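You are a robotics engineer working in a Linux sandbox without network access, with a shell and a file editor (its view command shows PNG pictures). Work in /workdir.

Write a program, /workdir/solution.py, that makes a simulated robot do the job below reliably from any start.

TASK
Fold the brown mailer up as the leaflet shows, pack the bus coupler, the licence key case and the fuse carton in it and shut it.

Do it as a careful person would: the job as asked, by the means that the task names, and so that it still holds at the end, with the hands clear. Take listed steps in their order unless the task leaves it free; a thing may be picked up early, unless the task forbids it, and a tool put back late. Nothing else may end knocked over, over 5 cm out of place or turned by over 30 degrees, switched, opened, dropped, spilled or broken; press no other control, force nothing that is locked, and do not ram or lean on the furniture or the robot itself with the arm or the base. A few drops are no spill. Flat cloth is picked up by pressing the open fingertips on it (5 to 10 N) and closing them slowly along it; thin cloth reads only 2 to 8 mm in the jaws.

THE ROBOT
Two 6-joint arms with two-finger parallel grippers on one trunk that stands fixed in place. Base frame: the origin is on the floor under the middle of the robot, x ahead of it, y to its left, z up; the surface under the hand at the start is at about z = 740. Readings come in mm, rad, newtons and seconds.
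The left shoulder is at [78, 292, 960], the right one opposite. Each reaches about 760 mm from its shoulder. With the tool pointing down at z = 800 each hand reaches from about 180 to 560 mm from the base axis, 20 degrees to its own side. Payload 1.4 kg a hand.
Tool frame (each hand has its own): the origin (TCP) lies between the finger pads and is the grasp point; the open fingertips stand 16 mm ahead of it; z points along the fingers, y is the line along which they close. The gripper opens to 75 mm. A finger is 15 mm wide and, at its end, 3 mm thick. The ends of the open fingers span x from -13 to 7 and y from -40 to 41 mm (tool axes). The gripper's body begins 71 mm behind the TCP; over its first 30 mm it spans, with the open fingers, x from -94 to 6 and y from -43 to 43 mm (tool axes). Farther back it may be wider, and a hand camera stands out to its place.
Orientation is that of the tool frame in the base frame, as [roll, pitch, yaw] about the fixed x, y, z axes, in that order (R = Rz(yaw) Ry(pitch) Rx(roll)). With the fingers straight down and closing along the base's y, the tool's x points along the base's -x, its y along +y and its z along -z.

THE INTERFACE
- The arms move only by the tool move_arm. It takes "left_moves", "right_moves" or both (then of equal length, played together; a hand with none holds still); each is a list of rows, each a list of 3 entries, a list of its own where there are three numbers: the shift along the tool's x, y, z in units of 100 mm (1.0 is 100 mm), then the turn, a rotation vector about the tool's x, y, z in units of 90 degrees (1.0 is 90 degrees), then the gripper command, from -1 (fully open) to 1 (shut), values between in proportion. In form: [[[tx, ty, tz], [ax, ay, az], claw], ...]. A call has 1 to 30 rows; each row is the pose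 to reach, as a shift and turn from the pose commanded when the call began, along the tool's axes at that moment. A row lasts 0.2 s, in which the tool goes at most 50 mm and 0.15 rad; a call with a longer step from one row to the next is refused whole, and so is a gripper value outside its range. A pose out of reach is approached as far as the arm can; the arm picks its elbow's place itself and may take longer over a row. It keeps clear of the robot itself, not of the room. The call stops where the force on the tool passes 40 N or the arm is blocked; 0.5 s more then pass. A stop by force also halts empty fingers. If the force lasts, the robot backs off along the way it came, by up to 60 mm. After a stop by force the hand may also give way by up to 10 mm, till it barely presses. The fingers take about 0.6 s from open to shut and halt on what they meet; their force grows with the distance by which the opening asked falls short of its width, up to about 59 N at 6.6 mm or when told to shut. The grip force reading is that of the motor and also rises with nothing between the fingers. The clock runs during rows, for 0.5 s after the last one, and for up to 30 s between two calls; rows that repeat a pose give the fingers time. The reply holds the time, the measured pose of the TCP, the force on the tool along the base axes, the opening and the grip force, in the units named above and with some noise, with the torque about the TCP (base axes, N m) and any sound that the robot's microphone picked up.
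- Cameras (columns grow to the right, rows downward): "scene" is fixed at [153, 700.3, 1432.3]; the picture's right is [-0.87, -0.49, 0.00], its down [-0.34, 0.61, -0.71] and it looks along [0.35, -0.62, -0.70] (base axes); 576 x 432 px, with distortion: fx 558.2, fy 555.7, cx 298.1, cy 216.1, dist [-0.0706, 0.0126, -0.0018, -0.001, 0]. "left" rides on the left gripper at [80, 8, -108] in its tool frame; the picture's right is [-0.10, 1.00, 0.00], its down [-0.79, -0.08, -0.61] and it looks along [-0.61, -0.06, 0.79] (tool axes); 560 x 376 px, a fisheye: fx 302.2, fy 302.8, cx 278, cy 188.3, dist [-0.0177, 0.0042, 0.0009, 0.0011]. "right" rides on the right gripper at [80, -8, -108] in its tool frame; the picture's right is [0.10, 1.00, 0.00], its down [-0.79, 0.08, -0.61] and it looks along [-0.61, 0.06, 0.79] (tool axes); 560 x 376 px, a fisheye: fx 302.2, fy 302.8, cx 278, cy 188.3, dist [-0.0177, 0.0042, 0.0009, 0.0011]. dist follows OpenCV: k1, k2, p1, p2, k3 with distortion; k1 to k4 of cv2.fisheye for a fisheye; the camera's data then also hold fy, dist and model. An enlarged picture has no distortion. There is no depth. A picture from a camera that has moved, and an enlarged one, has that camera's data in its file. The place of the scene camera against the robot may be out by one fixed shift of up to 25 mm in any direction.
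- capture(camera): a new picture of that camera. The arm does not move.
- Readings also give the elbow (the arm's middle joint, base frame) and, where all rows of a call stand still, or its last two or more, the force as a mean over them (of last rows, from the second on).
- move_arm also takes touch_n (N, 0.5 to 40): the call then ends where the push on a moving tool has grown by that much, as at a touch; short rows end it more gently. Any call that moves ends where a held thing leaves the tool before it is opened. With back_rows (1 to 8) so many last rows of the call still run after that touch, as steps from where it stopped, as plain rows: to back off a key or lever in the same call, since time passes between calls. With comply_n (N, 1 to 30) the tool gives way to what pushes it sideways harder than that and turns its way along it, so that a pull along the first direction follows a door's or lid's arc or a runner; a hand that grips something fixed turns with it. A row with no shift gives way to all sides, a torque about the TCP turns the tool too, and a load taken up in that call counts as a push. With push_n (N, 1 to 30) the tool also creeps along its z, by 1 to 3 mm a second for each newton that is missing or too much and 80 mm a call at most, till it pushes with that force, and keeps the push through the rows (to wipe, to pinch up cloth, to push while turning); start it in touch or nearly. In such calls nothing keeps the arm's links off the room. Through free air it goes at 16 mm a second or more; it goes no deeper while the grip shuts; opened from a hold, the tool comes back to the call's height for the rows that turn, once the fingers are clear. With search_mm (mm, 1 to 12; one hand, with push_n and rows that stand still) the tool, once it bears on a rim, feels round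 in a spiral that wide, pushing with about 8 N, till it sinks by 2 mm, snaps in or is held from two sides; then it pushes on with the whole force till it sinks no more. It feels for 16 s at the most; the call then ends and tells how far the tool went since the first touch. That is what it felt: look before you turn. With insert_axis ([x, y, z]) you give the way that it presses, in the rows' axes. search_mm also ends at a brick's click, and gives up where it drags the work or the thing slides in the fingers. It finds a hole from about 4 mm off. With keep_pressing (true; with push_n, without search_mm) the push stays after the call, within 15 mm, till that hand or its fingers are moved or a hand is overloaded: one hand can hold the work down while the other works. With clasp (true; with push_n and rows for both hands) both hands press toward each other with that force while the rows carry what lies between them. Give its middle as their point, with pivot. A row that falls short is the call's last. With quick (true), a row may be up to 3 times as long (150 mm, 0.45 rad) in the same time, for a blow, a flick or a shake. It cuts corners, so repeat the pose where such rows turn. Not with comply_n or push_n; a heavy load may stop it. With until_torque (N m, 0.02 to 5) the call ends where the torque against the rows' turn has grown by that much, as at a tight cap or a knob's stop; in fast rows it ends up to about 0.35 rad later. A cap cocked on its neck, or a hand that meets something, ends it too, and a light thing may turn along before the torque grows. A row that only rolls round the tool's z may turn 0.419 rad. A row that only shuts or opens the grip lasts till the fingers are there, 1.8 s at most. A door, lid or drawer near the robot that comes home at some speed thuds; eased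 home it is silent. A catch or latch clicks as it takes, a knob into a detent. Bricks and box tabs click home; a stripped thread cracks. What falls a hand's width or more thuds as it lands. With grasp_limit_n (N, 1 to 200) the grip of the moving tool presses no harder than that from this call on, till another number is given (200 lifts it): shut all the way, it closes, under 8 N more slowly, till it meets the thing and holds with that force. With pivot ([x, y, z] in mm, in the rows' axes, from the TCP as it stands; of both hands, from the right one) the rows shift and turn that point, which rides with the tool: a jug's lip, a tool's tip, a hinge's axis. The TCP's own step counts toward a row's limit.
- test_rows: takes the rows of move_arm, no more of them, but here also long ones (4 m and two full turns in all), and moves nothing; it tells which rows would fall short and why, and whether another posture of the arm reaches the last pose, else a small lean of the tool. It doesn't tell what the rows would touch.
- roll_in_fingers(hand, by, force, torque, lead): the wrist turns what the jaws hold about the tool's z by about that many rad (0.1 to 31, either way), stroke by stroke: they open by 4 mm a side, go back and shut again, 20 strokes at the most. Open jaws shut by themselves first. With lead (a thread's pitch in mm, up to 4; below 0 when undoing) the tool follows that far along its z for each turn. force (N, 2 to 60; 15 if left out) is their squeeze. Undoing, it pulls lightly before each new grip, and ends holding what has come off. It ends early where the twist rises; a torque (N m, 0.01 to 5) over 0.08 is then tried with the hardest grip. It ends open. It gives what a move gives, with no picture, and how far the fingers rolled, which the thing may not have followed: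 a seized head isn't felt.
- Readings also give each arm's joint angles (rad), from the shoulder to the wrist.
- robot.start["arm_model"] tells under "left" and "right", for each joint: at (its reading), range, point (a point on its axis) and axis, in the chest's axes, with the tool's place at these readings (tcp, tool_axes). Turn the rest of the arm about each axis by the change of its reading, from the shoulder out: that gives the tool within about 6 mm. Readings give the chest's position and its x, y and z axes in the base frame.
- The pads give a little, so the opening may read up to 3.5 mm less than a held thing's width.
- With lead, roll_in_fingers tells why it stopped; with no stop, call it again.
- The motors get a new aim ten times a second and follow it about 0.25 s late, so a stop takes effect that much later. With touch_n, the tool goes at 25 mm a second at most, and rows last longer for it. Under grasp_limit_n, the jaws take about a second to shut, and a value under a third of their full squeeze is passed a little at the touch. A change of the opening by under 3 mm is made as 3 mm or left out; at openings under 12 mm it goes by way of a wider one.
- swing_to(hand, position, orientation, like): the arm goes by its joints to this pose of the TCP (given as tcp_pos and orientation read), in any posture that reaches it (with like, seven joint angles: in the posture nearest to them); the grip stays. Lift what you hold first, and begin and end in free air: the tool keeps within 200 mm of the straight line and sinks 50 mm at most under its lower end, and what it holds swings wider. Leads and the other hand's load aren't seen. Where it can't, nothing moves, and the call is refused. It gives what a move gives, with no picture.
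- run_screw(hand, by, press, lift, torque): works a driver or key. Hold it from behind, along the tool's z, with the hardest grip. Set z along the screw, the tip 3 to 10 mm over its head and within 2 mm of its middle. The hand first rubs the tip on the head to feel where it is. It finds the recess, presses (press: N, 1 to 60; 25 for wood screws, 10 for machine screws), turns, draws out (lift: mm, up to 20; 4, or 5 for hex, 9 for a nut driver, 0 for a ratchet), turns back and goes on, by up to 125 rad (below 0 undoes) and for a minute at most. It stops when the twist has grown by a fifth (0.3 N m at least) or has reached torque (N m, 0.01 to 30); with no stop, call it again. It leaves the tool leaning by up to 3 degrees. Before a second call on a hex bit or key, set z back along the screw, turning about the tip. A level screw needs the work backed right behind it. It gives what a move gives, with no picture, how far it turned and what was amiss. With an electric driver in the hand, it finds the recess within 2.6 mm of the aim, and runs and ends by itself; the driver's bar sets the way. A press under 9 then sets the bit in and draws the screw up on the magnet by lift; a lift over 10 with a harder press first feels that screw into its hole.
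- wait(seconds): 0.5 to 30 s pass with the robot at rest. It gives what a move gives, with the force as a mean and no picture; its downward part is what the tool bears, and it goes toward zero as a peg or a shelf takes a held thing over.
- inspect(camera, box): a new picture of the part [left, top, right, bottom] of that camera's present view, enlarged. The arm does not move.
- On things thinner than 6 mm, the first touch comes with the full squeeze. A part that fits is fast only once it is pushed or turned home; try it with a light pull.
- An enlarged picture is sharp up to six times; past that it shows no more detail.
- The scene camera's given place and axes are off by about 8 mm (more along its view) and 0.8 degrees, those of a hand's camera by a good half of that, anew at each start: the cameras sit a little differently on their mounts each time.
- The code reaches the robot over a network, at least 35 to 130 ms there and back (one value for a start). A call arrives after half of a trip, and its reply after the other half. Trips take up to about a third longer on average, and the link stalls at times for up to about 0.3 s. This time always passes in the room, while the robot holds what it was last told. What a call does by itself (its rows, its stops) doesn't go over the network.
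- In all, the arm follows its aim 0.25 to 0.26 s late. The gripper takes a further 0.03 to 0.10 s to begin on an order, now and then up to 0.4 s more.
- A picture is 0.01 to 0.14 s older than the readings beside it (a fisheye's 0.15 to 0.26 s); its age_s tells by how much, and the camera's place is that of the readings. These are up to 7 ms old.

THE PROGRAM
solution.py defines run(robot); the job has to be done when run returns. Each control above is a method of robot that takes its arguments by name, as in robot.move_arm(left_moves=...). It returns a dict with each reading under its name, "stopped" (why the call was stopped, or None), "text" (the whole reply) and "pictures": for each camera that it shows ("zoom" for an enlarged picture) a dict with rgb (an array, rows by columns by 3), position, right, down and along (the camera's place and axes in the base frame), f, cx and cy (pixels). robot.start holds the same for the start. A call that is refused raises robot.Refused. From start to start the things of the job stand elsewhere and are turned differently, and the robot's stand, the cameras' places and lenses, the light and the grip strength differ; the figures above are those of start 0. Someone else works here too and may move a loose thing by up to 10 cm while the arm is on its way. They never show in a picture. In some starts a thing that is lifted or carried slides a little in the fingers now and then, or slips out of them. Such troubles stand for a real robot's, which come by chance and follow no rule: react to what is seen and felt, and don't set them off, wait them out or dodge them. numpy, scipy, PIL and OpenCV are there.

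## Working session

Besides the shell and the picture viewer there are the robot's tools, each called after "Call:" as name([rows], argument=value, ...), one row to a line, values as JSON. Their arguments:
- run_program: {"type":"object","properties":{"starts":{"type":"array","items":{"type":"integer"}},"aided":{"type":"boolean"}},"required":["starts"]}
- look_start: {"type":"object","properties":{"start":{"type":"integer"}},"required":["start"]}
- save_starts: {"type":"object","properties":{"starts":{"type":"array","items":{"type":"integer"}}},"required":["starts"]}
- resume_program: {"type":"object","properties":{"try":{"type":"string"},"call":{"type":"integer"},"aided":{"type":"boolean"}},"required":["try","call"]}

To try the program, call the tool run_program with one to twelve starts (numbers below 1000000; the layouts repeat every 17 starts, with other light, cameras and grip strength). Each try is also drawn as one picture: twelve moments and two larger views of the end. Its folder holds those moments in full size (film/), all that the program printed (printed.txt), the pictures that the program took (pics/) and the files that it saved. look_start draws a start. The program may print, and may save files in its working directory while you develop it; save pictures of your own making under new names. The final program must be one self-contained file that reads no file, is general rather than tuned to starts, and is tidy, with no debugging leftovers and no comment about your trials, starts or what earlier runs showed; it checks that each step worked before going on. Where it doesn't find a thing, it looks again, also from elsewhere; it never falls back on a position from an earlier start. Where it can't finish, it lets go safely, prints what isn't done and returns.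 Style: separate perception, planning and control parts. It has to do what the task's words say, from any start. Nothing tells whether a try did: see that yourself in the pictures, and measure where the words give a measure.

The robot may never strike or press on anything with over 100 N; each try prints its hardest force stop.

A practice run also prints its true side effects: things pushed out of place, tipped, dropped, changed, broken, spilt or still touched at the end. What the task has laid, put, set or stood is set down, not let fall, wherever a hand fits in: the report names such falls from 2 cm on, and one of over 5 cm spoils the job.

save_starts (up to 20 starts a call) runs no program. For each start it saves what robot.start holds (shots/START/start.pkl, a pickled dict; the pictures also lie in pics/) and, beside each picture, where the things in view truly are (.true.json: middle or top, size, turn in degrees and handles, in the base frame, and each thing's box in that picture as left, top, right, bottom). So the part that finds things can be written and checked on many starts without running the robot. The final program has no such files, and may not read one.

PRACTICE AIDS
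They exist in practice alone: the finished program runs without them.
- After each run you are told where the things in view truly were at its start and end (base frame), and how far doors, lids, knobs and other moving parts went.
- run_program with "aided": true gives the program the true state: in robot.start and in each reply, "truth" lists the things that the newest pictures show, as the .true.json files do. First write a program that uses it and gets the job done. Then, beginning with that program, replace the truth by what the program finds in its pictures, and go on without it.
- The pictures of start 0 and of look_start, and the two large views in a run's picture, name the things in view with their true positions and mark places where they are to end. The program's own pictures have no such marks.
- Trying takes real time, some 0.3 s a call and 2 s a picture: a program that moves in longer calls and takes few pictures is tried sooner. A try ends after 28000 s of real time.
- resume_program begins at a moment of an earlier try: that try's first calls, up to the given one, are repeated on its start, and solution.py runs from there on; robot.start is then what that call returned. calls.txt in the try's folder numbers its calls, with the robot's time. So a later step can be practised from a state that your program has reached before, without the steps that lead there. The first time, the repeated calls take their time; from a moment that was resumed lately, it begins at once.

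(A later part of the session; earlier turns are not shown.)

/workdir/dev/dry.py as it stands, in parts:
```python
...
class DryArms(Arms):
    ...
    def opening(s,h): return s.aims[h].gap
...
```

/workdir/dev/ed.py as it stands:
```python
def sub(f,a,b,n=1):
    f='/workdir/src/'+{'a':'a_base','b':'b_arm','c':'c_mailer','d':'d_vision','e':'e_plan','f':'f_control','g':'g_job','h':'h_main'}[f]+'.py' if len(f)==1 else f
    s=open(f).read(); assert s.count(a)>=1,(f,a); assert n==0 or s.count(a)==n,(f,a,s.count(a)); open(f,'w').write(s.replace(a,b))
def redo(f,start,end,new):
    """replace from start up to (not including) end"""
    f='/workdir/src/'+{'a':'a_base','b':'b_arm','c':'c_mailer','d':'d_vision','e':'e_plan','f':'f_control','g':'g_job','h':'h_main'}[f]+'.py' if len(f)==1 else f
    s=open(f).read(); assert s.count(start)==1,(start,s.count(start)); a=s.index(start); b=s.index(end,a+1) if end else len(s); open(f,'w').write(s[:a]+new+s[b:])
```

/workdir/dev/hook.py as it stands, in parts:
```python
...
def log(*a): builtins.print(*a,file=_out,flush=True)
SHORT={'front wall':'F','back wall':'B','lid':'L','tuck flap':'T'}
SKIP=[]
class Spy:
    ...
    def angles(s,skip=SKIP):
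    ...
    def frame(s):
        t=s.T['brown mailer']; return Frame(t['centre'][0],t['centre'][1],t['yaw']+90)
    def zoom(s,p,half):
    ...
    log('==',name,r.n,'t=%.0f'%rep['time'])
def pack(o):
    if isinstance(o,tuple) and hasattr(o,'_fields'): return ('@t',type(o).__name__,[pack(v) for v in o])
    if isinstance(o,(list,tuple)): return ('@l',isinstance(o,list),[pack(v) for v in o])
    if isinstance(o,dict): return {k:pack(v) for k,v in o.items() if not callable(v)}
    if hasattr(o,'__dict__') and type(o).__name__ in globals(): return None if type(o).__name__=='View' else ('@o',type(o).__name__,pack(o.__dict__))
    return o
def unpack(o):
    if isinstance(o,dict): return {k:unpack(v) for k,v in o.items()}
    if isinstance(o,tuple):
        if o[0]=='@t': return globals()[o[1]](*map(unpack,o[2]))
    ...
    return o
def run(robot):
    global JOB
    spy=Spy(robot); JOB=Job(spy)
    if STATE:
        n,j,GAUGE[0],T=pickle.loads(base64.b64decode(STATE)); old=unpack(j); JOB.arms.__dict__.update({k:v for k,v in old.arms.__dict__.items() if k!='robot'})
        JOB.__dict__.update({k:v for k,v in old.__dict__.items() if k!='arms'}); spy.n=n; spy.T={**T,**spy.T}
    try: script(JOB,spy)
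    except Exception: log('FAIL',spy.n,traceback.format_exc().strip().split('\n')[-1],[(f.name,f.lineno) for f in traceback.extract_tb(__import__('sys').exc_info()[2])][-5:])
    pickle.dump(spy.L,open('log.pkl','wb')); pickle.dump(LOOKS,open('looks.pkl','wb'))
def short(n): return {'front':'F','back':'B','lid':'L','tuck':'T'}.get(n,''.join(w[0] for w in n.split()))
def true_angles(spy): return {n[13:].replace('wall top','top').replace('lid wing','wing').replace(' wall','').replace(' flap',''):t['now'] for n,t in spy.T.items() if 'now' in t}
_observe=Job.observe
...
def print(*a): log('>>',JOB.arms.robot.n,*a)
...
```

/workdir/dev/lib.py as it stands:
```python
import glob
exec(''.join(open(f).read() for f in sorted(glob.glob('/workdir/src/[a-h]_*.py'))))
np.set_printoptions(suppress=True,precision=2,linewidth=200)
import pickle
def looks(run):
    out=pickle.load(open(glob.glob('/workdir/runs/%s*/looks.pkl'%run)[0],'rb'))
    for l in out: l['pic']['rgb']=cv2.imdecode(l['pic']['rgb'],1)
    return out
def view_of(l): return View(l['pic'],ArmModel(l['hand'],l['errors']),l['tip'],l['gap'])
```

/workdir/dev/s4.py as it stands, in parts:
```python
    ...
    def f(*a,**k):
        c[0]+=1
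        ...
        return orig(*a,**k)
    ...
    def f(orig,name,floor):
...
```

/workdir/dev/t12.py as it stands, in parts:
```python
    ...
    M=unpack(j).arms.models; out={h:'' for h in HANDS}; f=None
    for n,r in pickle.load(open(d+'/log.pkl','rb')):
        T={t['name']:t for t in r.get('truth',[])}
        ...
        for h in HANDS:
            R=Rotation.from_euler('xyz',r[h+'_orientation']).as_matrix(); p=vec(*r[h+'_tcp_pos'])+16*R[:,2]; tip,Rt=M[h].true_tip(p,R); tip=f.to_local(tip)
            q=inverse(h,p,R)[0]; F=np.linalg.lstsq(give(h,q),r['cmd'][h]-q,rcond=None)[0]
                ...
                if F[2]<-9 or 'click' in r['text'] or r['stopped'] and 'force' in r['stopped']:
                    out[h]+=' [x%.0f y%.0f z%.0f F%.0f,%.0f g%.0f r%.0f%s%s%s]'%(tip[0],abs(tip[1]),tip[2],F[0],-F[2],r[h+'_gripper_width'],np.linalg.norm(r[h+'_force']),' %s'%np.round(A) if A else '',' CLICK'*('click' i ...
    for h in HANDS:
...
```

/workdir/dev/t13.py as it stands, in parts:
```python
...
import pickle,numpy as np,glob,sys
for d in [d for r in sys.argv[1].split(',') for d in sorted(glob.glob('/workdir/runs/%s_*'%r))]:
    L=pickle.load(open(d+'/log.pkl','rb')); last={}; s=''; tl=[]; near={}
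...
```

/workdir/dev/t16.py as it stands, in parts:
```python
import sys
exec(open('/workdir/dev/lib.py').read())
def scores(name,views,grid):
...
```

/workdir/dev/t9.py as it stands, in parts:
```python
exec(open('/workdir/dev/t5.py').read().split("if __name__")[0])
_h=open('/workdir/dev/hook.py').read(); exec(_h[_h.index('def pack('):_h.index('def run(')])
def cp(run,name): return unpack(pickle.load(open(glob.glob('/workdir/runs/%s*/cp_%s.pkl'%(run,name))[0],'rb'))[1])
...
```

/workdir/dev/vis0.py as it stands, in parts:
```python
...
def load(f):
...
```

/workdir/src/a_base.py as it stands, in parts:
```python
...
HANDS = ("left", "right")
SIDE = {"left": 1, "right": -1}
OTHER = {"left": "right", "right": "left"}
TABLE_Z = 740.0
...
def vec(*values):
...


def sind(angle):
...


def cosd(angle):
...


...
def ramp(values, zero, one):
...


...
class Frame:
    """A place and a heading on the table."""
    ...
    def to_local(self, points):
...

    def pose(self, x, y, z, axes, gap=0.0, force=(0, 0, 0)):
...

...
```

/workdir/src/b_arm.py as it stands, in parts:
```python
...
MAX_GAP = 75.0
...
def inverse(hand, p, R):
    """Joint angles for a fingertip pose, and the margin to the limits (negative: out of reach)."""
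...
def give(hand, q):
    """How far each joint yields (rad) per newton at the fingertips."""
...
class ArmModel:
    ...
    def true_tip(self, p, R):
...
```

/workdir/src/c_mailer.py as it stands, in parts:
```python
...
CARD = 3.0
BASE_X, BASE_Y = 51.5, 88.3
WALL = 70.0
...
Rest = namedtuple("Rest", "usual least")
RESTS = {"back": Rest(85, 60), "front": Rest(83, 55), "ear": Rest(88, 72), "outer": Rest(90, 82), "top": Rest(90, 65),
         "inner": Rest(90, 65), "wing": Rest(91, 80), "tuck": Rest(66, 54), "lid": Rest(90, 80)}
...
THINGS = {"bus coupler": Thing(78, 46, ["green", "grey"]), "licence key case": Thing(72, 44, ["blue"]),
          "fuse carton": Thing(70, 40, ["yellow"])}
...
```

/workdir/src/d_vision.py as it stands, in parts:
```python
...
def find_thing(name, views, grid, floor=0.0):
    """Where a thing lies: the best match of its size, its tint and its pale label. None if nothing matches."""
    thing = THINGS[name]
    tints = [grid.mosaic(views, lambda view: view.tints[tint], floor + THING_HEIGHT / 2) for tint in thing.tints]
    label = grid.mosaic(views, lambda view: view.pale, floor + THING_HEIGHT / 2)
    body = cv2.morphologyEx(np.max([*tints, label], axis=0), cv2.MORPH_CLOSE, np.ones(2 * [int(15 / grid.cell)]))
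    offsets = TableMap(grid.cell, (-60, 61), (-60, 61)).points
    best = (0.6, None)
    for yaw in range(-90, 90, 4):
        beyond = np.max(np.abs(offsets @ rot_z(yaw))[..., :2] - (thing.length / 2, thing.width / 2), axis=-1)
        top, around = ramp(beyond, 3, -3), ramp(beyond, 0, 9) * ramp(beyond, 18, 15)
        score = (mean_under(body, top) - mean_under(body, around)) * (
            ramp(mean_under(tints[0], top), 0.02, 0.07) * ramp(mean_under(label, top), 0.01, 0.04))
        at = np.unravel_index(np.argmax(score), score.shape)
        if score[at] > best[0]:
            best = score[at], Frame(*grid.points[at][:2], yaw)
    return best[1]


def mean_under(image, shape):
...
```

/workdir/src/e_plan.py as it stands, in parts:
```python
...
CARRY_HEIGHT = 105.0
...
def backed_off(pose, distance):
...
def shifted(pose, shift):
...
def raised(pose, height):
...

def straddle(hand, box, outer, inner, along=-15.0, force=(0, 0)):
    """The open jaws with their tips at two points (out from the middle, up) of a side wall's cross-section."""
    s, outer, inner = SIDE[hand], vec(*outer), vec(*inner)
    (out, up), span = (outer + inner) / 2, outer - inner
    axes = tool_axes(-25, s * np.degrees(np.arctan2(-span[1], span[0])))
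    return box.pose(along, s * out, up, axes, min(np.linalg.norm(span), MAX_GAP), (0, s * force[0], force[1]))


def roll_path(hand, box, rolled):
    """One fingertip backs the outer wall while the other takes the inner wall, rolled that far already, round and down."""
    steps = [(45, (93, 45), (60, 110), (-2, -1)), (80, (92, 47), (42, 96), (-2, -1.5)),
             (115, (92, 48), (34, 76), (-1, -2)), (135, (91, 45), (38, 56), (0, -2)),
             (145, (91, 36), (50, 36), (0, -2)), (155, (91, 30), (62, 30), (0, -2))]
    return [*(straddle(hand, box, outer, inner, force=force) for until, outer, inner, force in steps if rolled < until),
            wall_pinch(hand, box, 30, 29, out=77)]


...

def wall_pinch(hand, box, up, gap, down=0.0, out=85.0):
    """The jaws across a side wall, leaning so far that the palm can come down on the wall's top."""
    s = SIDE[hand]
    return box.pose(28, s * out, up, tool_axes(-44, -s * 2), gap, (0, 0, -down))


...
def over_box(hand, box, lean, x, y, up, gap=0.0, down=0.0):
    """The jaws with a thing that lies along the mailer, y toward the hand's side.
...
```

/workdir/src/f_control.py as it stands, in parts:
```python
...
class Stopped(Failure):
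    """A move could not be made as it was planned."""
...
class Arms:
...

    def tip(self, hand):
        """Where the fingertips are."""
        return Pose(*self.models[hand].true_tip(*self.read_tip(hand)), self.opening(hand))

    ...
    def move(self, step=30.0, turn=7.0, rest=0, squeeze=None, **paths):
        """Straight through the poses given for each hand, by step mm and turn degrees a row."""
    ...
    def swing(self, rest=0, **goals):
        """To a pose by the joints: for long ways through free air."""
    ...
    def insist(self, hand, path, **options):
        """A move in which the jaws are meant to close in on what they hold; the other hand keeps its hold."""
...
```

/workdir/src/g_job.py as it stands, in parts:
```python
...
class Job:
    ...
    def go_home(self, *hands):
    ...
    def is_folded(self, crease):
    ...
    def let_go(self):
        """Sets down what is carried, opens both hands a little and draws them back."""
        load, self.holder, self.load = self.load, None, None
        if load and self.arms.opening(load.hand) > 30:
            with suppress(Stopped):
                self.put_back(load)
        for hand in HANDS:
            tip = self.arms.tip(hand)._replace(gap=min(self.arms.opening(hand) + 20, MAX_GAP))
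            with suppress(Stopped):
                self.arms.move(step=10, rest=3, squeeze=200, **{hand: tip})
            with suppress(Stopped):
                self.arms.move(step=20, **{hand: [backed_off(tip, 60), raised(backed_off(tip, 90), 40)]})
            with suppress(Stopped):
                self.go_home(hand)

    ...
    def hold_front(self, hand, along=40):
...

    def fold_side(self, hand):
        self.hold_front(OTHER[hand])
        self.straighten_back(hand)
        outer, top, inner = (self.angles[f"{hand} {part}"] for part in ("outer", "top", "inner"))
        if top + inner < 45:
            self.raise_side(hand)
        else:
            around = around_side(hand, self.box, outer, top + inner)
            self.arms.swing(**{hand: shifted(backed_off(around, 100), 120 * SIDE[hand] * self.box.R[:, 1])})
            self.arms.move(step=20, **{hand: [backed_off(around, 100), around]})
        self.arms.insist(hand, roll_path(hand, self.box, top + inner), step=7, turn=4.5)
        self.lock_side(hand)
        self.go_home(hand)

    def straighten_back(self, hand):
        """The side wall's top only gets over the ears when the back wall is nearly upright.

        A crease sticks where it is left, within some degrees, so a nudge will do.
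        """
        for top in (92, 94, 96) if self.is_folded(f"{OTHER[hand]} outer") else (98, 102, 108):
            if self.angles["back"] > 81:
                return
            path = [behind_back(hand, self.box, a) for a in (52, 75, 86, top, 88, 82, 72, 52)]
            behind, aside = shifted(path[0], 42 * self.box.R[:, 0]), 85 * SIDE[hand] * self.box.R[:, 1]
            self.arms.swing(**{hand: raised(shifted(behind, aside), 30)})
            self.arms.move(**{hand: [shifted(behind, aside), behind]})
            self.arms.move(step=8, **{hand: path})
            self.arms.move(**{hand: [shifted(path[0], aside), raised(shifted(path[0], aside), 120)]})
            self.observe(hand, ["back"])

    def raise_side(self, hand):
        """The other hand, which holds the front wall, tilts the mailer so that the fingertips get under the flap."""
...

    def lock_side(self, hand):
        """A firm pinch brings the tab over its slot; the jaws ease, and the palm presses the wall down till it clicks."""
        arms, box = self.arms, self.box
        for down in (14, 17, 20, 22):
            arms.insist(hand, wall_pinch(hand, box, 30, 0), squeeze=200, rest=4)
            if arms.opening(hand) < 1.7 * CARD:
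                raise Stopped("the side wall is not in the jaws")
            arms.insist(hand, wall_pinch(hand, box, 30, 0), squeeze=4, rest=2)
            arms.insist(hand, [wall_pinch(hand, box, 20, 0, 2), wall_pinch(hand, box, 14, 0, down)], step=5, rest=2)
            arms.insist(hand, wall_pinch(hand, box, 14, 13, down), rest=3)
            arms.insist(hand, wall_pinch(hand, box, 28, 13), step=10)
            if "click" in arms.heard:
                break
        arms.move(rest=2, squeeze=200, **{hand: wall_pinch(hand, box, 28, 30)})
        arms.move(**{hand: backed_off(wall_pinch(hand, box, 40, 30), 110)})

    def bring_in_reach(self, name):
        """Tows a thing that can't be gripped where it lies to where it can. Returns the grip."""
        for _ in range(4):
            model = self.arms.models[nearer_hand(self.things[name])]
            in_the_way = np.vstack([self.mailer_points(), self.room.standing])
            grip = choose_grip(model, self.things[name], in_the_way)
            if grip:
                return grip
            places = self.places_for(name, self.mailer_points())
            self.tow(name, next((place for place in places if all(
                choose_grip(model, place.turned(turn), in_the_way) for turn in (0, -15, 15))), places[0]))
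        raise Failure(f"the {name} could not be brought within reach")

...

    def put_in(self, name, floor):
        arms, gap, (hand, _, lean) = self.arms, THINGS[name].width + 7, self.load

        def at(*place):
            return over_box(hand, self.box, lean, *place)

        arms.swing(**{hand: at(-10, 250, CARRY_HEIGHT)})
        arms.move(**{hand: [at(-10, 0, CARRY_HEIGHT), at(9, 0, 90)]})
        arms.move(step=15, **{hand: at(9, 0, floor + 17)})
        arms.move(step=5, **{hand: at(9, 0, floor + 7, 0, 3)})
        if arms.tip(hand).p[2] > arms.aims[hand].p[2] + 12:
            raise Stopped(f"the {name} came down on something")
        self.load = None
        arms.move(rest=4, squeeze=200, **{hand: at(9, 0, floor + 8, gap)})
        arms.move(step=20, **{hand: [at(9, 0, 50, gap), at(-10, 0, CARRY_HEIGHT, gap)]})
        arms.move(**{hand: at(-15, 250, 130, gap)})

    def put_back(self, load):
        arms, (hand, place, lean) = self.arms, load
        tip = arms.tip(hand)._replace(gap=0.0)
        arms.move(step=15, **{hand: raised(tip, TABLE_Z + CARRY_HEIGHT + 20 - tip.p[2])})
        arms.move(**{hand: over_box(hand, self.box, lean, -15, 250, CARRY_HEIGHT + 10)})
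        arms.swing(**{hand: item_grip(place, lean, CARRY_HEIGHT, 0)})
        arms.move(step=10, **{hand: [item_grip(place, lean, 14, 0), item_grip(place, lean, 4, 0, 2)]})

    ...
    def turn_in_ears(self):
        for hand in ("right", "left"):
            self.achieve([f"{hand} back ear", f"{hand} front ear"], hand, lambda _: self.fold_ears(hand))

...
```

```bash
cd /workdir/dev; cat t12.py; cat > t17.py <<'E'
"""first press of each lock: palm edge in the true box frame"""
import sys
exec(open('/workdir/dev/lib.py').read())
_h=open('/workdir/dev/hook.py').read(); exec(_h[_h.index('def pack('):_h.index('def run(')])
out=[]
for d in [d for r in sys.argv[1].split(',') for d in sorted(glob.glob('/workdir/runs/%s_*'%r))]:
    try: n,j,G,T=pickle.load(open(d+'/cp_make_room.pkl','rb'))
    except Exception: continue
    models=unpack(j).arms.models; done=set(); A={}
    for n,r in pickle.load(open(d+'/log.pkl','rb')):
        T={t['name']:t for t in r.get('truth',[])}; A0=dict(A); A.update({k[13:]:t['now'] for k,t in T.items() if 'now' in t})
        if 'brown mailer' in T: t=T['brown mailer']; f=Frame(t['centre'][0]+G[0],t['centre'][1]+G[1],t['yaw']+90+G[2])
        if 'cmd' not in r: continue
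        for h in HANDS:
            R=Rotation.from_euler('xyz',r[h+'_orientation']).as_matrix(); p=vec(*r[h+'_tcp_pos'])+16*R[:,2]
            tip,Rt=models[h].true_tip(p,R); q=inverse(h,p,R)[0]; F=f.R.T@np.linalg.lstsq(give(h,q),r['cmd'][h]-q,rcond=None)[0]; l=f.to_local(tip); s=SIDE[h]
            if h not in done and 75<s*l[1]<95 and l[2]<28 and F[2]<-12 and 6<r[h+'_gripper_width']<15 and l[0]>0:
                done.add(h); e=f.to_local(tip+Rt@(6,0,-87)); z=f.R.T@Rt[:,2]
                out.append((e[0],'%s %s tip %3.0f %3.0f %3.0f edge %4.0f %3.0f %3.0f lean %.0f roll %3.0f yaw %3.0f F %3.0f %3.0f %3.0f g%.1f B%.0f F%.0f be%.0f fe%.0f %.0f>%.0f %s'%(d[-11:],h[0],l[0],s*l[1],l[2],e[0],s*e[1],e[2],np.degrees(np.arctan2(z[0],-z[2])),s*np.degrees(np.arcsin(z[1])),s*np.degrees(np.arcsin((f.R.T@Rt[:,1])[0])),F[0],s*F[1],F[2],r[h+'_gripper_width'],A['back wall'],A['front wall'],A[h+' back ear'],A[h+' front ear'],A0[h+' wall top'],A[h+' wall top'],'' if 'click' in r['text'] else 'NO')))
for _,s in sorted(out): print(s)
E
python3 t17.py 081,083,084
```

```text
"""lock sequences"""
exec(open('/workdir/dev/t9.py').read())
for d in [d for r in sys.argv[1].split(',') for d in sorted(glob.glob('/workdir/runs/%s*'%r))]:
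    cps=glob.glob(d+'/cp_*.pkl')
    if cps: n,j,G,T=pickle.load(open(cps[0],'rb'))
    else:
        import re,base64; n,j,G,T=pickle.loads(base64.b64decode(re.search(r"STATE='([^']*)'",open(d+'/solution.py').read()).group(1)))
    M=unpack(j).arms.models; out={h:'' for h in HANDS}; f=None
    for n,r in pickle.load(open(d+'/log.pkl','rb')):
        T={t['name']:t for t in r.get('truth',[])}
        if 'brown mailer' in T: t=T['brown mailer']; f=Frame(t['centre'][0]+G[0],t['centre'][1]+G[1],t['yaw']+90+G[2])
        if f is None or 'cmd' not in r: continue
        for h in HANDS:
            R=Rotation.from_euler('xyz',r[h+'_orientation']).as_matrix(); p=vec(*r[h+'_tcp_pos'])+16*R[:,2]; tip,Rt=M[h].true_tip(p,R); tip=f.to_local(tip)
            q=inverse(h,p,R)[0]; F=np.linalg.lstsq(give(h,q),r['cmd'][h]-q,rcond=None)[0]
            if Rt[0,2]>0.55 and tip[2]<34 and 70<abs(tip[1])<100 and 0<tip[0]<40:
                A=[T[k]['now'] for k in ('brown mailer %s wall top'%h,'brown mailer %s inner wall'%h) if k in T]
                if F[2]<-9 or 'click' in r['text'] or r['stopped'] and 'force' in r['stopped']:
                    out[h]+=' [x%.0f y%.0f z%.0f F%.0f,%.0f g%.0f r%.0f%s%s%s]'%(tip[0],abs(tip[1]),tip[2],F[0],-F[2],r[h+'_gripper_width'],np.linalg.norm(r[h+'_force']),' %s'%np.round(A) if A else '',' CLICK'*('click' in r['text']),' STOP'*bool(r['stopped']))
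    for h in HANDS:
        if out[h]: print(d.split('/')[3][1:].replace('_start','/'),h[0],out[h][:330])
081_start27 l tip  11  86  16 edge  -52  83  76 lean 42 roll   2 yaw  -2 F   7  -1 -20 g9.7 B85 F87 be90 fe90 69>92 
084_start44 l tip  11  85  17 edge  -52  82  77 lean 42 roll   2 yaw  -1 F   7  -1 -20 g9.6 B84 F87 be90 fe90 69>92 
084_start41 l tip  12  89  23 edge  -52  86  83 lean 43 roll   2 yaw  -1 F   9  -0 -26 g8.7 B86 F87 be90 fe90 69>70 NO
083_start31 l tip  13  86  23 edge  -51  85  82 lean 43 roll   1 yaw   0 F   9  -1 -26 g8.8 B83 F87 be90 fe90 69>70 NO
081_start20 l tip  13  89  17 edge  -51  85  77 lean 43 roll   2 yaw  -1 F   4  -0 -19 g9.6 B85 F87 be90 fe90 68>92 
084_start49 l tip  14  89  17 edge  -50  85  76 lean 43 roll   2 yaw  -2 F   3   0 -18 g9.7 B83 F87 be90 fe90 68>88 
081_start19 r tip  14  88  16 edge  -50  84  76 lean 43 roll   2 yaw  -1 F   4   0 -18 g9.7 B86 F87 be90 fe90 68>92 
083_start31 r tip  14  85  17 edge  -50  82  76 lean 43 roll   2 yaw  -1 F   5  -0 -19 g9.5 B83 F88 be90 fe90 67>87 
084_start50 l tip  14  86  15 edge  -49  84  75 lean 43 roll   2 yaw  -1 F   5   0 -17 g9.5 B84 F87 be90 fe90 68>91 
081_start17 l tip  14  87  16 edge  -49  84  76 lean 43 roll   2 yaw  -1 F   4  -0 -17 g9.6 B84 F87 be90 fe90 68>91 
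081_start33 l tip  14  87  15 edge  -49  84  75 lean 43 roll   2 yaw  -1 F   5   0 -18 g9.5 B84 F87 be90 fe90 70>91 
084_start43 r tip  14  86  14 edge  -49  85  74 lean 42 roll   1 yaw  -1 F   6  -0 -18 g9.4 B85 F88 be90 fe90 68>88 
081_start23 r tip  14  88  17 edge  -49  84  76 lean 43 roll   3 yaw  -2 F   5   0 -20 g9.6 B86 F88 be90 fe90 70>92 
084_start40 l tip  15  88  17 edge  -49  84  77 lean 43 roll   2 yaw  -1 F   4   1 -19 g9.7 B85 F87 be90 fe90 69>92 
081_start32 r tip  15  88  24 edge  -49  85  84 lean 43 roll   2 yaw  -1 F  10  -1 -25 g8.8 B84 F87 be90 fe90 69>70 NO
081_start26 l tip  15  88  16 edge  -49  84  76 lean 43 roll   3 yaw  -2 F   4  -1 -19 g9.7 B84 F87 be90 fe90 69>92 
084_start43 l tip  15  87  17 edge  -48  84  76 lean 43 roll   2 yaw  -1 F   4  -1 -19 g9.6 B85 F87 be90 fe90 69>91 
081_start21 l tip  15  87  16 edge  -48  84  76 lean 43 roll   2 yaw  -2 F   4  -0 -19 g9.6 B84 F87 be90 fe90 69>91 
084_start37 l tip  15  87  18 edge  -48  83  77 lean 43 roll   3 yaw  -2 F   4  -0 -20 g9.7 B85 F87 be90 fe90 69>92 
084_start36 l tip  15  86  16 edge  -48  86  76 lean 43 roll   1 yaw   0 F   5   0 -19 g9.5 B66 F87 be90 fe90 69>87 
081_start31 r tip  15  80  12 edge  -48  77  72 lean 42 roll   2 yaw  -1 F   2   1 -15 g13.2 B91 F88 be91 fe90 1>1 NO
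081_start18 l tip  15  87  16 edge  -48  83  76 lean 43 roll   3 yaw  -2 F   5   0 -19 g9.7 B86 F88 be90 fe90 70>92 
081_start31 l tip  15  86  15 edge  -48  84  75 lean 43 roll   1 yaw  -0 F   4  -0 -18 g9.5 B84 F87 be90 fe90 69>91 
081_start20 r tip  16  87  15 edge  -48  86  75 lean 43 roll   1 yaw  -0 F   4   1 -17 g9.6 B86 F87 be90 fe90 68>91 
081_start19 l tip  16  87  17 edge  -48  84  76 lean 43 roll   1 yaw  -1 F   5   0 -19 g9.4 B85 F87 be90 fe90 69>92 
084_start38 r tip  16  86  15 edge  -48  84  75 lean 43 roll   2 yaw  -1 F   5  -1 -19 g9.6 B86 F88 be90 fe90 68>90 
084_start44 r tip  16  87  15 edge  -48  85  75 lean 43 roll   1 yaw  -0 F   4  -0 -18 g9.6 B85 F88 be90 fe90 69>92 
084_start35 r tip  16  88  22 edge  -47  86  82 lean 43 roll   1 yaw  -0 F  10  -1 -26 g8.6 B84 F88 be90 fe90 69>70 NO
081_start32 l tip  17  87  16 edge  -47  84  75 lean 43 roll   2 yaw  -1 F   2   0 -17 g9.4 B84 F87 be90 fe90 67>91 
081_start22 l tip  16  87  18 edge  -47  84  77 lean 43 roll   2 yaw  -2 F   4   0 -19 g9.6 B86 F87 be90 fe90 70>91 
081_start23 l tip  16  88  18 edge  -47  84  77 lean 43 roll   2 yaw  -1 F   4   1 -19 g9.6 B85 F88 be90 fe90 70>92 
084_start50 r tip  16  87  15 edge  -47  84  75 lean 43 roll   1 yaw  -1 F   4   0 -18 g9.6 B84 F88 be90 fe90 69>92 
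084_start37 r tip  17  86  16 edge  -47  85  75 lean 43 roll   1 yaw   0 F   5   0 -18 g9.4 B86 F87 be90 fe90 69>91 
084_start34 r tip  17  87  16 edge  -47  84  75 lean 43 roll   2 yaw  -1 F   4   0 -18 g9.4 B86 F88 be90 fe90 70>91 
084_start39 l tip  17  85  20 edge  -46  83  80 lean 43 roll   2 yaw  -0 F   6  -0 -22 g9.5 B80 F87 be90 fe90 64>69 NO
084_start34 l tip  18  86  17 edge  -45  84  76 lean 43 roll   1 yaw  -0 F   4  -0 -17 g9.4 B85 F87 be90 fe90 66>90 
081_start33 r tip  18  85  15 edge  -45  83  75 lean 42 roll   1 yaw  -0 F   5  -0 -18 g9.5 B85 F88 be90 fe90 69>92 
081_start26 r tip  18  86  14 edge  -45  84  74 lean 42 roll   1 yaw  -1 F   5  -0 -17 g9.4 B85 F88 be90 fe90 69>91 
081_start22 r tip  18  87  15 edge  -45  83  75 lean 43 roll   2 yaw  -1 F   4  -0 -18 g9.6 B86 F88 be90 fe90 69>92 
081_start18 r tip  19  88  15 edge  -44  86  76 lean 42 roll   1 yaw  -0 F   5  -0 -18 g9.5 B86 F88 be90 fe90 71>91 
084_start39 r tip  19  88  15 edge  -44  87  75 lean 43 roll   1 yaw  -0 F   4  -0 -19 g9.5 B83 F88 be90 fe90 69>87 
081_start27 r tip  19  87  15 edge  -44  86  75 lean 43 roll   1 yaw   0 F   5  -0 -18 g9.4 B85 F88 be90 fe90 70>91 
081_start21 r tip  20  87  15 edge  -44  86  75 lean 43 roll   1 yaw   0 F   5  -1 -18 g9.2 B84 F88 be90 fe90 69>90 
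084_start40 r tip  20  87  16 edge  -44  85  76 lean 43 roll   1 yaw  -0 F   4   0 -19 g9.4 B86 F88 be90 fe90 69>91 
084_start35 l tip  20  88  17 edge  -44  85  76 lean 43 roll   2 yaw  -1 F   4   0 -18 g9.7 B83 F87 be89 fe89 69>89 
081_start17 r tip  20  87  16 edge  -43  84  75 lean 43 roll   2 yaw  -1 F   3   0 -17 g9.6 B84 F88 be90 fe90 69>92 
084_start38 l tip  23  87  16 edge  -41  84  76 lean 43 roll   2 yaw  -1 F   3  -1 -18 g9.6 B86 F87 be90 fe90 68>92 
```

```bash
cd /workdir/dev; cat > t18.py <<'E'
import pickle,glob,sys,numpy as np
for d,h in (('084_start41','left'),('083_start31','left'),('081_start32','right'),('084_start35','right'),('084_start39','left'),('084_start44','left'),('084_start49','left'),('084_start50','right'),('081_start17','right')):
    L=pickle.load(open('/workdir/runs/%s/log.pkl'%d,'rb')); 
    i=next(i for i,(n,r) in enumerate(L) if 6<r[h+'_gripper_width']<9 and r[h+'_grip_force']>20)
    print(d,h,[(n,r[h+'_gripper_width'],r[h+'_grip_force'],round(r['time']-L[i][1]['time'],1)) for n,r in L[i:i+5]])
E
python3 t18.py; sed -n 243,247p ../runs/084_start41/calls.txt | cut -c1-420
```

```text
084_start41 left [(243, 8.5, 42.6, 0.0), (244, 8.5, 42.9, 1.2), (245, 8.7, 43.5, 6.5), (246, 12.7, 0.1, 7.3), (247, 32.8, 0.0, 8.9)]
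083_start31 left [(207, 8.5, 36.5, 0.0), (208, 8.5, 36.8, 1.2), (209, 8.8, 37.2, 6.5), (210, 12.8, 0.4, 7.9), (211, 12.8, 0.1, 10.5)]
081_start32 right [(262, 8.6, 38.3, 0.0), (263, 8.6, 38.3, 1.2), (264, 8.8, 39.2, 6.6), (265, 12.8, 0.1, 8.0), (266, 12.8, 0.0, 10.8)]
084_start35 right [(294, 8.6, 32.9, 0.0), (295, 8.6, 33.4, 1.1), (296, 8.6, 33.1, 6.5), (297, 12.8, 0.0, 7.9), (298, 12.8, 0.1, 10.5)]
084_start39 left [(279, 8.4, 53.9, 0.0), (280, 9.2, 5.5, 1.2), (281, 9.5, 5.4, 6.5), (282, 14.0, 4.2, 8.6), (283, 13.4, 0.7, 11.9)]
084_start44 left [(239, 8.7, 54.1, 0.0), (240, 9.3, 6.3, 1.3), (241, 9.6, 4.4, 6.5), (242, 13.5, 0.2, 8.5), (243, 13.5, 0.1, 11.1)]
084_start49 left [(255, 8.5, 55.4, 0.0), (256, 9.2, 6.5, 1.1), (257, 9.7, 5.6, 6.5), (258, 12.9, 0.3, 7.9), (259, 12.7, 0.2, 10.6)]
084_start50 right [(310, 8.6, 41.3, 0.0), (311, 8.6, 41.0, 1.2), (312, 9.6, 5.6, 6.6), (313, 12.6, 0.4, 7.9), (314, 12.6, 0.4, 10.7)]
081_start17 right [(274, 8.4, 59.0, 0.0), (275, 9.1, 7.4, 1.3), (276, 9.6, 5.3, 6.8), (277, 12.5, 0.2, 8.2), (278, 12.5, 0.2, 10.9)]
243 574.5 s move_arm
244 575.7 s move_arm
245 581.0 s move_arm
246 581.8 s move_arm
247 583.4 s move_arm
```

```bash
cd /workdir; cat > solution.py <<'E'
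def run(robot):
    def go(gap, rows=3, **o):
        r = robot.move_arm(left_moves=[[[0,0,0],[0,0,0],1-2*gap/75]]*rows, **o)
        T = {t['name'][13:]: t.get('now') for t in r.get('truth', [])}
        print(gap, o, r['time'], r['left_gripper_width'], r['left_grip_force'], T.get('left wall top'), T.get('left inner wall'), r['stopped'])
    print(robot.start['left_gripper_width'], robot.start['left_grip_force'], robot.start['text'][:300])
    go(0, grasp_limit_n=4)
    go(0, grasp_limit_n=4)
    go(0, 8, grasp_limit_n=5)
    go(5, grasp_limit_n=4)
    go(5, grasp_limit_n=4)
    go(0, 5, grasp_limit_n=200)
    go(0, 5, grasp_limit_n=4)
    go(0, 5, grasp_limit_n=200)
    go(8.8, 3)
    go(8.8, 3)
    go(13, 3)
    go(0, 3, grasp_limit_n=4)
    go(0, 3)
    go(13, 3)
    go(0, 3, grasp_limit_n=7)
    go(0, 3)
E
```

```text
(no output)
```

Call:
resume_program(try="084_start41", call=243, aided=true)

```text
start 41: the program ran to its end; ended at 597 s after 16 calls; force stops 0; side effects: parcel box front is still touched; parcel box left side is still touched; parcel box left inner is still touched; picture: runs/085_start41/film.png
truly, at the start (base frame, mm): brown mailer middle [434.0, -3.0, 741.0], turned -60.0 degrees; bus coupler middle [348.0, -296.0, 748.0], turned 136.0 degrees; brown mailer inside top [438.0, -1.0, 743.0], turned -60.0 degrees; licence key case middle [646.0, -298.0, 748.0], turned -129.0 degrees; fuse carton middle [598.0, 267.0, 748.0], turned -44.0 degrees; brown mailer left wall top middle [353.0, 138.0, 741.0], turned to -0.0 degrees (shut 90.0, open 0.0); brown mailer left front ear middle [307.0, 48.0, 741.0], turned to -0.0 degrees (shut 90.0, open 0.0); brown mailer left outer wall middle [373.0, 105.0, 741.0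], turned to -0.0 degrees (shut 90.0, open 0.0); brown mailer left inner wall middle [335.0, 171.0, 741.0], turned to -0.0 degrees (shut 90.0, open 0.0); brown mailer right front ear middle [413.0, -139.0, 741.0], turned to -0.0 degrees (shut 90.0, open 0.0); brown mailer left back ear middle [455.0, 133.0, 741.0], turned to 0.0 degrees (shut 90.0, open 0.0); brown mailer front wall middle [359.0, -46.0, 741.0], turned to 0.0 degrees (shut 90.0, open 0.0); brown mailer right outer wall middle [496.0, -111.0, 741.0], turned to -0.0 degrees (shut 90.0, open 0.0); brown mailer right wall top middle [515.0, -145.0, 741.0], turned to -0.0 degrees (shut 90.0, open 0.0); brown mailer right inner wall middle [534.0, -178.0, 741.0], turned to -0.0 degrees (shut 90.0, open 0.0); brown mailer back wall middle [510.0, 40.0, 741.0], turned to -0.0 degrees (shut 90.0, open 0.0)
truly, at the end (base frame, mm): brown mailer middle [400.0, -3.0, 741.0], turned -91.0 degrees; bus coupler middle [348.0, -296.0, 748.0], turned 136.0 degrees; brown mailer inside top [404.0, -3.0, 743.0], turned -91.0 degrees; licence key case middle [646.0, -298.0, 748.0], turned -129.0 degrees; fuse carton middle [646.0, 297.0, 748.0], turned -44.0 degrees; brown mailer left inner wall middle [402.0, 79.0, 780.0], turned to 110.9 degrees (shut 90.0, open 0.0); brown mailer left outer wall middle [402.0, 85.0, 777.0], turned to 90.3 degrees (shut 90.0, open 0.0); brown mailer left back ear middle [434.0, 81.0, 777.0], turned to 89.8 degrees (shut 90.0, open 0.0); brown mailer left wall top middle [402.0, 82.0, 814.0], turned to 69.1 degrees (shut 90.0, open 0.0); brown mailer left front ear middle [372.0, 83.0, 777.0], turned to 89.8 degrees (shut 90.0, open 0.0); brown mailer right front ear middle [368.0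, -88.0, 777.0], turned to 87.8 degrees (shut 90.0, open 0.0); brown mailer front wall middle [347.0, -2.0, 777.0], turned to 87.2 degrees (shut 90.0, open 0.0); brown mailer right back ear middle [430.0, -90.0, 777.0], turned to 85.6 degrees (shut 90.0, open 0.0); brown mailer left lid wing middle [463.0, 99.0, 861.0], turned to 1.4 degrees (shut 90.0, open 0.0); brown mailer back wall middle [455.0, -4.0, 777.0], turned to 85.4 degrees (shut 90.0, open 0.0); brown mailer right outer wall middle [398.0, -127.0, 742.0], turned to 0.5 degrees (shut 90.0, open 0.0)
truly, parts that move: brown mailer left wall top turns from 90 (shut) to 0 (open) degrees: -0 at the start, -0 to 96.7 on the way, 69.1 at the end; brown mailer left front ear turns from 90 (shut) to 0 (open) degrees: -0 at the start, -8.2 to 155.2 on the way, 89.8 at the end; brown mailer left outer wall turns from 90 (shut) to 0 (open) degrees: -0 at the start, -0.2 to 90.3 on the way, 90.3 at the end; brown mailer left inner wall turns from 90 (shut) to 0 (open) degrees: -0 at the start, -0 to 111.3 on the way, 110.9 at the end; brown mailer right front ear turns from 90 (shut) to 0 (open) degrees: -0 at the start, -8.2 to 149.4 on the way, 87.8 at the end; brown mailer left back ear turns from 90 (shut) to 0 (open) degrees: 0 at the start, -27.2 to 151.9 on the way, 89.8 at the end; brown mailer front wall turns from 90 (shut) to 0 (open) degrees: 0 at the start, 0 to 139.1 on the way, 87.2 at the end; brown mailer right outer wall turns from 90 (shut) to 0 (open) degrees: -0 at the start, -0 to 9.9 on the way, 0.5 at the end
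8.5 43.2 time: 574.5
left_tcp_pos: [407.5, 85.7, 778.4]
left_orientation: [3.105, 0.724, 3.11]
left_force: [-1.6, -1.4, 1.7]
left_mean force: [-1.78, 0.09, 1.62]
left_moment: [-0.25, 0.05, -0.07]
left_gripper_width: 8.5
left_grip_force: 43.2
left_joint angles: [0.681, 0.508, 0.0, 2.201, -0.162, 2.016, 0.525]
0 {'grasp_limit_n': 4} 575.7 8.5 43.0 69.0 111.0 None
0 {'grasp_limit_n': 4} 576.9 8.5 42.6 69.0 111.0 None
0 {'grasp_limit_n': 5} 579.1 8.5 43.4 69.0 111.0 None
5 {'grasp_limit_n': 4} 580.3 8.5 42.9 69.0 111.0 None
5 {'grasp_limit_n': 4} 581.5 8.5 42.8 69.0 111.0 None
0 {'grasp_limit_n': 200} 583.1 8.5 42.9 69.0 111.0 None
0 {'grasp_limit_n': 4} 584.8 8.5 42.7 69.0 111.0 None
0 {'grasp_limit_n': 200} 586.4 8.5 42.8 69.0 111.0 None
8.8 {} 588.1 12.7 0.1 69.6 108.3 None
8.8 {} 589.3 8.5 60.0 68.8 111.3 None
13 {} 590.7 13.0 3.0 70.0 105.7 None
0 {'grasp_limit_n': 4} 591.9 13.0 2.7 70.0 105.8 None
0 {} 593.1 13.0 3.2 70.0 105.8 None
13 {} 594.3 13.0 2.6 70.0 105.8 None
0 {'grasp_limit_n': 7} 596.1 9.2 7.3 69.1 110.9 None
0 {} 597.3 9.2 8.2 69.1 110.9 None
```

```bash
cd /workdir/dev; cat ed.py; python3 - <<'E'
exec(open('/workdir/dev/ed.py').read())
sub('c','"outer": Rest(90, 82)','"outer": Rest(90, 72)')
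sub('d','''    """Where a thing lies: the best match of its size, its tint and its pale label. None if nothing matches."""''',
'''    """Where a thing lies: the best match of its size, its tint and its pale label. None if nothing matches.

    A thing that has turned over shows no label, so its size has to match better.
    """''')
sub('d','''        score = (mean_under(body, top) - mean_under(body, around)) * (
            ramp(mean_under(tints[0], top), 0.02, 0.07) * ramp(mean_under(label, top), 0.01, 0.04))
''','''        tinted, labelled = ramp(mean_under(tints[0], top), 0.02, 0.07), ramp(mean_under(label, top), 0.01, 0.04)
        score = (mean_under(body, top) - mean_under(body, around)) * tinted * (0.77 + 0.23 * labelled)
''')
redo('e','def roll_path(','def wall_pinch(','''def roll_path(hand, box):
    """One fingertip backs the outer wall while the other takes the inner wall round and down."""
    steps = [((93, 45), (60, 110), (-2, -1)), ((92, 47), (42, 96), (-2, -1.5)), ((92, 48), (34, 76), (-1, -2)),
             ((91, 45), (38, 56), (0, -2)), ((91, 36), (50, 36), (0, -2)), ((91, 30), (62, 30), (0, -2))]
    return [*(straddle(hand, box, *step) for step in steps), wall_pinch(hand, box, 30, 29, out=77)]


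def behind_side(hand, box, angle):
    """The open jaws with one fingertip behind the outer wall, which stands at angle, and the other high above it."""
    outer = vec(BASE_Y + 45 * cosd(angle) + 9 * sind(angle), 45 * sind(angle) - 9 * cosd(angle))
    return straddle(hand, box, outer, outer + (-33, 65))


''')
sub('e','def straddle(hand, box, outer, inner, along=-15.0, force=(0, 0)):','def straddle(hand, box, outer, inner, force=(0, 0)):')
sub('e','return box.pose(along, s * out, up, axes, min(np.linalg.norm(span), MAX_GAP)','return box.pose(-15, s * out, up, axes, min(np.linalg.norm(span), MAX_GAP)')
sub('f','''    def tip(self, hand):''','''    def grip_force(self, hand):
        return self.reply[hand + "_grip_force"]

    def tip(self, hand):''')
redo('g','    def fold_side(','    def straighten_back(','''    def fold_side(self, hand):
        self.hold_front(OTHER[hand])
        self.straighten_back(hand)
        outer, top, inner = (self.angles[f"{hand} {part}"] for part in ("outer", "top", "inner"))
        if top + inner > 150 and self.is_folded(f"{hand} outer"):
            self.come_from_side(hand, wall_pinch(hand, self.box, 36, 50, out=78))
        else:
            if top + inner < 45:
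                self.raise_side(hand)
            else:
                self.come_from_side(hand, behind_side(hand, self.box, outer - 8))
                self.arms.move(step=8, **{hand: [behind_side(hand, self.box, a) for a in np.linspace(outer, 90, 4)]})
            self.arms.insist(hand, roll_path(hand, self.box), step=7, turn=4.5)
        self.lock_side(hand)
        self.go_home(hand)

    def come_from_side(self, hand, pose):
        before = backed_off(pose, 80)
        self.arms.swing(**{hand: raised(shifted(before, 80 * SIDE[hand] * self.box.R[:, 1]), 40)})
        self.arms.move(step=20, **{hand: [before, pose]})

''')
redo('g','    def lock_side(','    def bring_in_reach(','''    def lock_side(self, hand):
        """While the jaws keep the tab over its slot, the palm presses the wall down till it clicks."""
        arms, box, hold = self.arms, self.box, self.arms.aims[OTHER[hand]]
        for down in (14, 17, 20, 22):
            self.pinch_side(hand)
            try:
                arms.insist(hand, [wall_pinch(hand, box, 20, 0, 2), wall_pinch(hand, box, 14, 0, down)], step=5, rest=2)
                arms.insist(hand, wall_pinch(hand, box, 14, 13, down), rest=3)
            except Stopped:
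                arms.move(step=10, **{OTHER[hand]: hold})
            arms.insist(hand, wall_pinch(hand, box, 28, 13), step=10)
            if "click" in arms.heard:
                break
        arms.move(rest=2, squeeze=200, **{hand: wall_pinch(hand, box, 28, 30)})
        arms.move(**{hand: backed_off(wall_pinch(hand, box, 40, 30), 110)})

    def pinch_side(self, hand):
        """A firm pinch brings the tab over its slot; then the jaws ease, if need be by taking a new grip."""
        arms, pinch = self.arms, wall_pinch(hand, self.box, 30, 0)
        arms.insist(hand, pinch, squeeze=200, rest=4)
        if arms.opening(hand) < 1.7 * CARD:
            raise Stopped("the side wall is not in the jaws")
        arms.insist(hand, pinch, squeeze=4, rest=2)
        if arms.grip_force(hand) > 15:
            arms.insist(hand, pinch._replace(gap=13.0), rest=2)
            arms.insist(hand, pinch, squeeze=7, rest=3)

''')
sub('g','''            tip = self.arms.tip(hand)._replace(gap=min(self.arms.opening(hand) + 20, MAX_GAP))
''','''            tip = self.arms.tip(hand)
            tip = tip._replace(gap=MAX_GAP if tip.p[2] > TABLE_Z + WALL + 15 else min(tip.gap + 20, MAX_GAP))
''')
sub('g','''                self.arms.move(step=20, **{hand: [backed_off(tip, 60), raised(backed_off(tip, 90), 40)]})''','''                self.arms.move(step=20, **{hand: [backed_off(tip, 45), raised(backed_off(tip, 70), 60)]})''')
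redo('g','    def put_in(','    def put_back(','''    def put_in(self, name, floor):
        """A thing hangs a little toward the side that the hand leans to, so the jaws go past the middle."""
        arms, gap, (hand, _, lean) = self.arms, THINGS[name].width + 7, self.load

        def at(*place):
            return over_box(hand, self.box, lean, *place)

        arms.swing(**{hand: at(-10, 250, CARRY_HEIGHT)})
        arms.move(**{hand: [at(-10, -8, CARRY_HEIGHT), at(9, -8, 90)]})
        arms.move(step=15, **{hand: at(9, -8, floor + 17)})
        arms.move(step=5, **{hand: at(9, -8, floor + 7, 0, 3)})
        if arms.tip(hand).p[2] > arms.aims[hand].p[2] + 12:
            raise Stopped(f"the {name} came down on something")
        self.load = None
        arms.move(rest=4, squeeze=200, **{hand: at(9, -8, floor + 8, gap)})
        arms.move(step=20, **{hand: [at(9, -8, 50, gap), at(-10, 0, CARRY_HEIGHT, gap)]})
        arms.move(**{hand: at(-15, 250, 130, gap)})

''')
E
cat dry.py; cat ../tmp/q.py; cat drys.py
```

```text
def sub(f,a,b,n=1):
    f='/workdir/src/'+{'a':'a_base','b':'b_arm','c':'c_mailer','d':'d_vision','e':'e_plan','f':'f_control','g':'g_job','h':'h_main'}[f]+'.py' if len(f)==1 else f
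    s=open(f).read(); assert s.count(a)>=1,(f,a); assert n==0 or s.count(a)==n,(f,a,s.count(a)); open(f,'w').write(s.replace(a,b))
def redo(f,start,end,new):
    """replace from start up to (not including) end"""
    f='/workdir/src/'+{'a':'a_base','b':'b_arm','c':'c_mailer','d':'d_vision','e':'e_plan','f':'f_control','g':'g_job','h':'h_main'}[f]+'.py' if len(f)==1 else f
    s=open(f).read(); assert s.count(start)==1,(start,s.count(start)); a=s.index(start); b=s.index(end,a+1) if end else len(s); open(f,'w').write(s[:a]+new+s[b:])
# offline dry run of job steps: reach and (optionally) clearance
exec(open('/workdir/dev/lib.py').read()); exec(open('/workdir/dev/clear.py').read())
import pickle,inspect as _insp
class DryArms(Arms):
    def __init__(s):
        s.models={h:ArmModel(h) for h in HANDS}; s.aims={h:home_pose(h) for h in HANDS}
        s.sent={h:forward(h,s.models[h].joints_for(s.aims[h])[0]) for h in HANDS}; s.heard=''; s.rows=0; s.calls=0; s.log=[]; s.low={}
    def read_tip(s,h): return s.sent[h]
    def tip(s,h): return s.aims[h]._replace(force=np.zeros(3))
    def opening(s,h): return s.aims[h].gap
    def push(s,h): return s.aims[h].force
    def wait(s,t): s.rows+=5*t
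    def _joints(s,h,pose):
        q,m=s.models[h].joints_for(pose); cam=pose.p+pose.R@vec(80,0,-124)
        if m<0.1 or (cam[0]<190 and cam[2]<960):
            fr=[f for f in _insp.stack() if f.function not in('_joints','_subdivide','move','swing','<genexpr>','<dictcomp>')][0]
            k=(fr.function,fr.lineno,h); s.low[k]=min(s.low.get(k,(9,999))[0],round(m,2)),min(s.low.get(k,(9,999))[1],int(cam[0]) if cam[2]<960 else 999)
        return q
    def _play(s,rows,rest,**o):
        n=max(map(len,rows.values()))+rest; s.rows+=n; s.calls+=1
        fr=[f for f in _insp.stack() if f.function not in('_play','move','swing')][0]
        s.log.append((fr.function,fr.lineno,{h:s.aims[h] for h in HANDS},rows)); s.sent.update({h:p[-1][:2] for h,p in rows.items()})
def dry(box,steps,show=False,**attrs):
    j=object.__new__(Job); j.arms=DryArms(); j.box=box; j.__dict__.update(attrs)
    for st in steps: getattr(j,st)() if isinstance(st,str) else st(j)
    print(box,'%.0fs'%(j.arms.rows*.2+j.arms.calls*.6),j.arms.low); return j
def sweep(j,angles,ignore=(),limit=15,every=2):
    for fn,ln,aims,rows in j.arms.log:
        for h,path in rows.items():
            oth=rows.get(OTHER[h]); res=[clear(p,j.box,angles,ignore,tip=True,other=oth[min(i,len(oth)-1)] if oth else aims[OTHER[h]]) for i,p in list(enumerate(path))[::-every]]
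            a=min(res,key=lambda r:float(r.split()[0])); b=min(res,key=lambda r:float(r.split('hands')[1].split()[0]))
            if float(a.split()[0])<limit or float(b.split('hands')[1].split()[0])<limit: print(' ',fn,ln,h[0],a.split('|')[0],'|',b.split('|')[1])
exec(open('/workdir/dev/dry.py').read())
A={**SHUT,'lid':-2,'back':84,'front':88,'tuck':0,**both(wing=0)}
for x in (375,400,425):
  for h in HANDS:
    for lean in (14,32):
      b=Frame(x,0,0)
      j=dry(b,[lambda j:j.put_in('bus coupler',3)],load=Grip(h,b,lean),angles=A)
      if x==400:
        for l in j.arms.log:
            for p in l[3].values(): p[:]=[q._replace(gap=max(q.gap,46)) for q in p]
        sweep(j,A,limit=4)
for lid in (0,20,40,55,75):
    b=Frame(400,0,0); AA={**SHUT,'lid':lid,'tuck':72}
    j=dry(b,[lambda j:j.shut_lid('right')],angles=AA); j.arms.log=j.arms.log[:2]; sweep(j,AA,limit=8)
"""dry run of a dev script from a checkpoint: drys.py script [cpfile]"""
import sys,traceback,base64
exec(open('/workdir/dev/dry.py').read())
_h=open('/workdir/dev/hook.py').read(); exec(_h[_h.index('def pack('):_h.index('def run(')])
TAG=[''];SKIP=[];VERBOSE=[0];ZOOM=[0];HZ=[0]
def log(*a): pass
def checkpoint(n): pass
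def set_gauge(): pass
n,j,G,T=pickle.load(open(sys.argv[2],'rb')); old=unpack(j); GAUGE=[G]
class S:
    T=T; n=0
    def frame(s): t=T['brown mailer']; return Frame(t['centre'][0],t['centre'][1],t['yaw']+90)
    def __getattr__(s,k): return lambda *a,**kk: None
def true_box(): return job.box if job.box is not old.box else Frame(S().frame().x+G[0],S().frame().y+G[1],S().frame().yaw+G[2])
job=JOB=object.__new__(Job); job.__dict__.update(old.__dict__); job.arms=a=DryArms(); a.models,a.aims,a.sent,a.reply=old.arms.models,dict(old.arms.aims),dict(old.arms.sent),old.arms.reply
a.heard='click'; a.look=lambda h: None
exec(compile(open(sys.argv[1]).read(),sys.argv[1],'exec'))
try: script(job,S())
except Exception: print('dry:',traceback.format_exc().strip().split('\n')[-1])
print('dry %.0fs'%(a.rows*.2+a.calls*.6),{k:(float(v[0]),v[1]) for k,v in a.low.items()})
```

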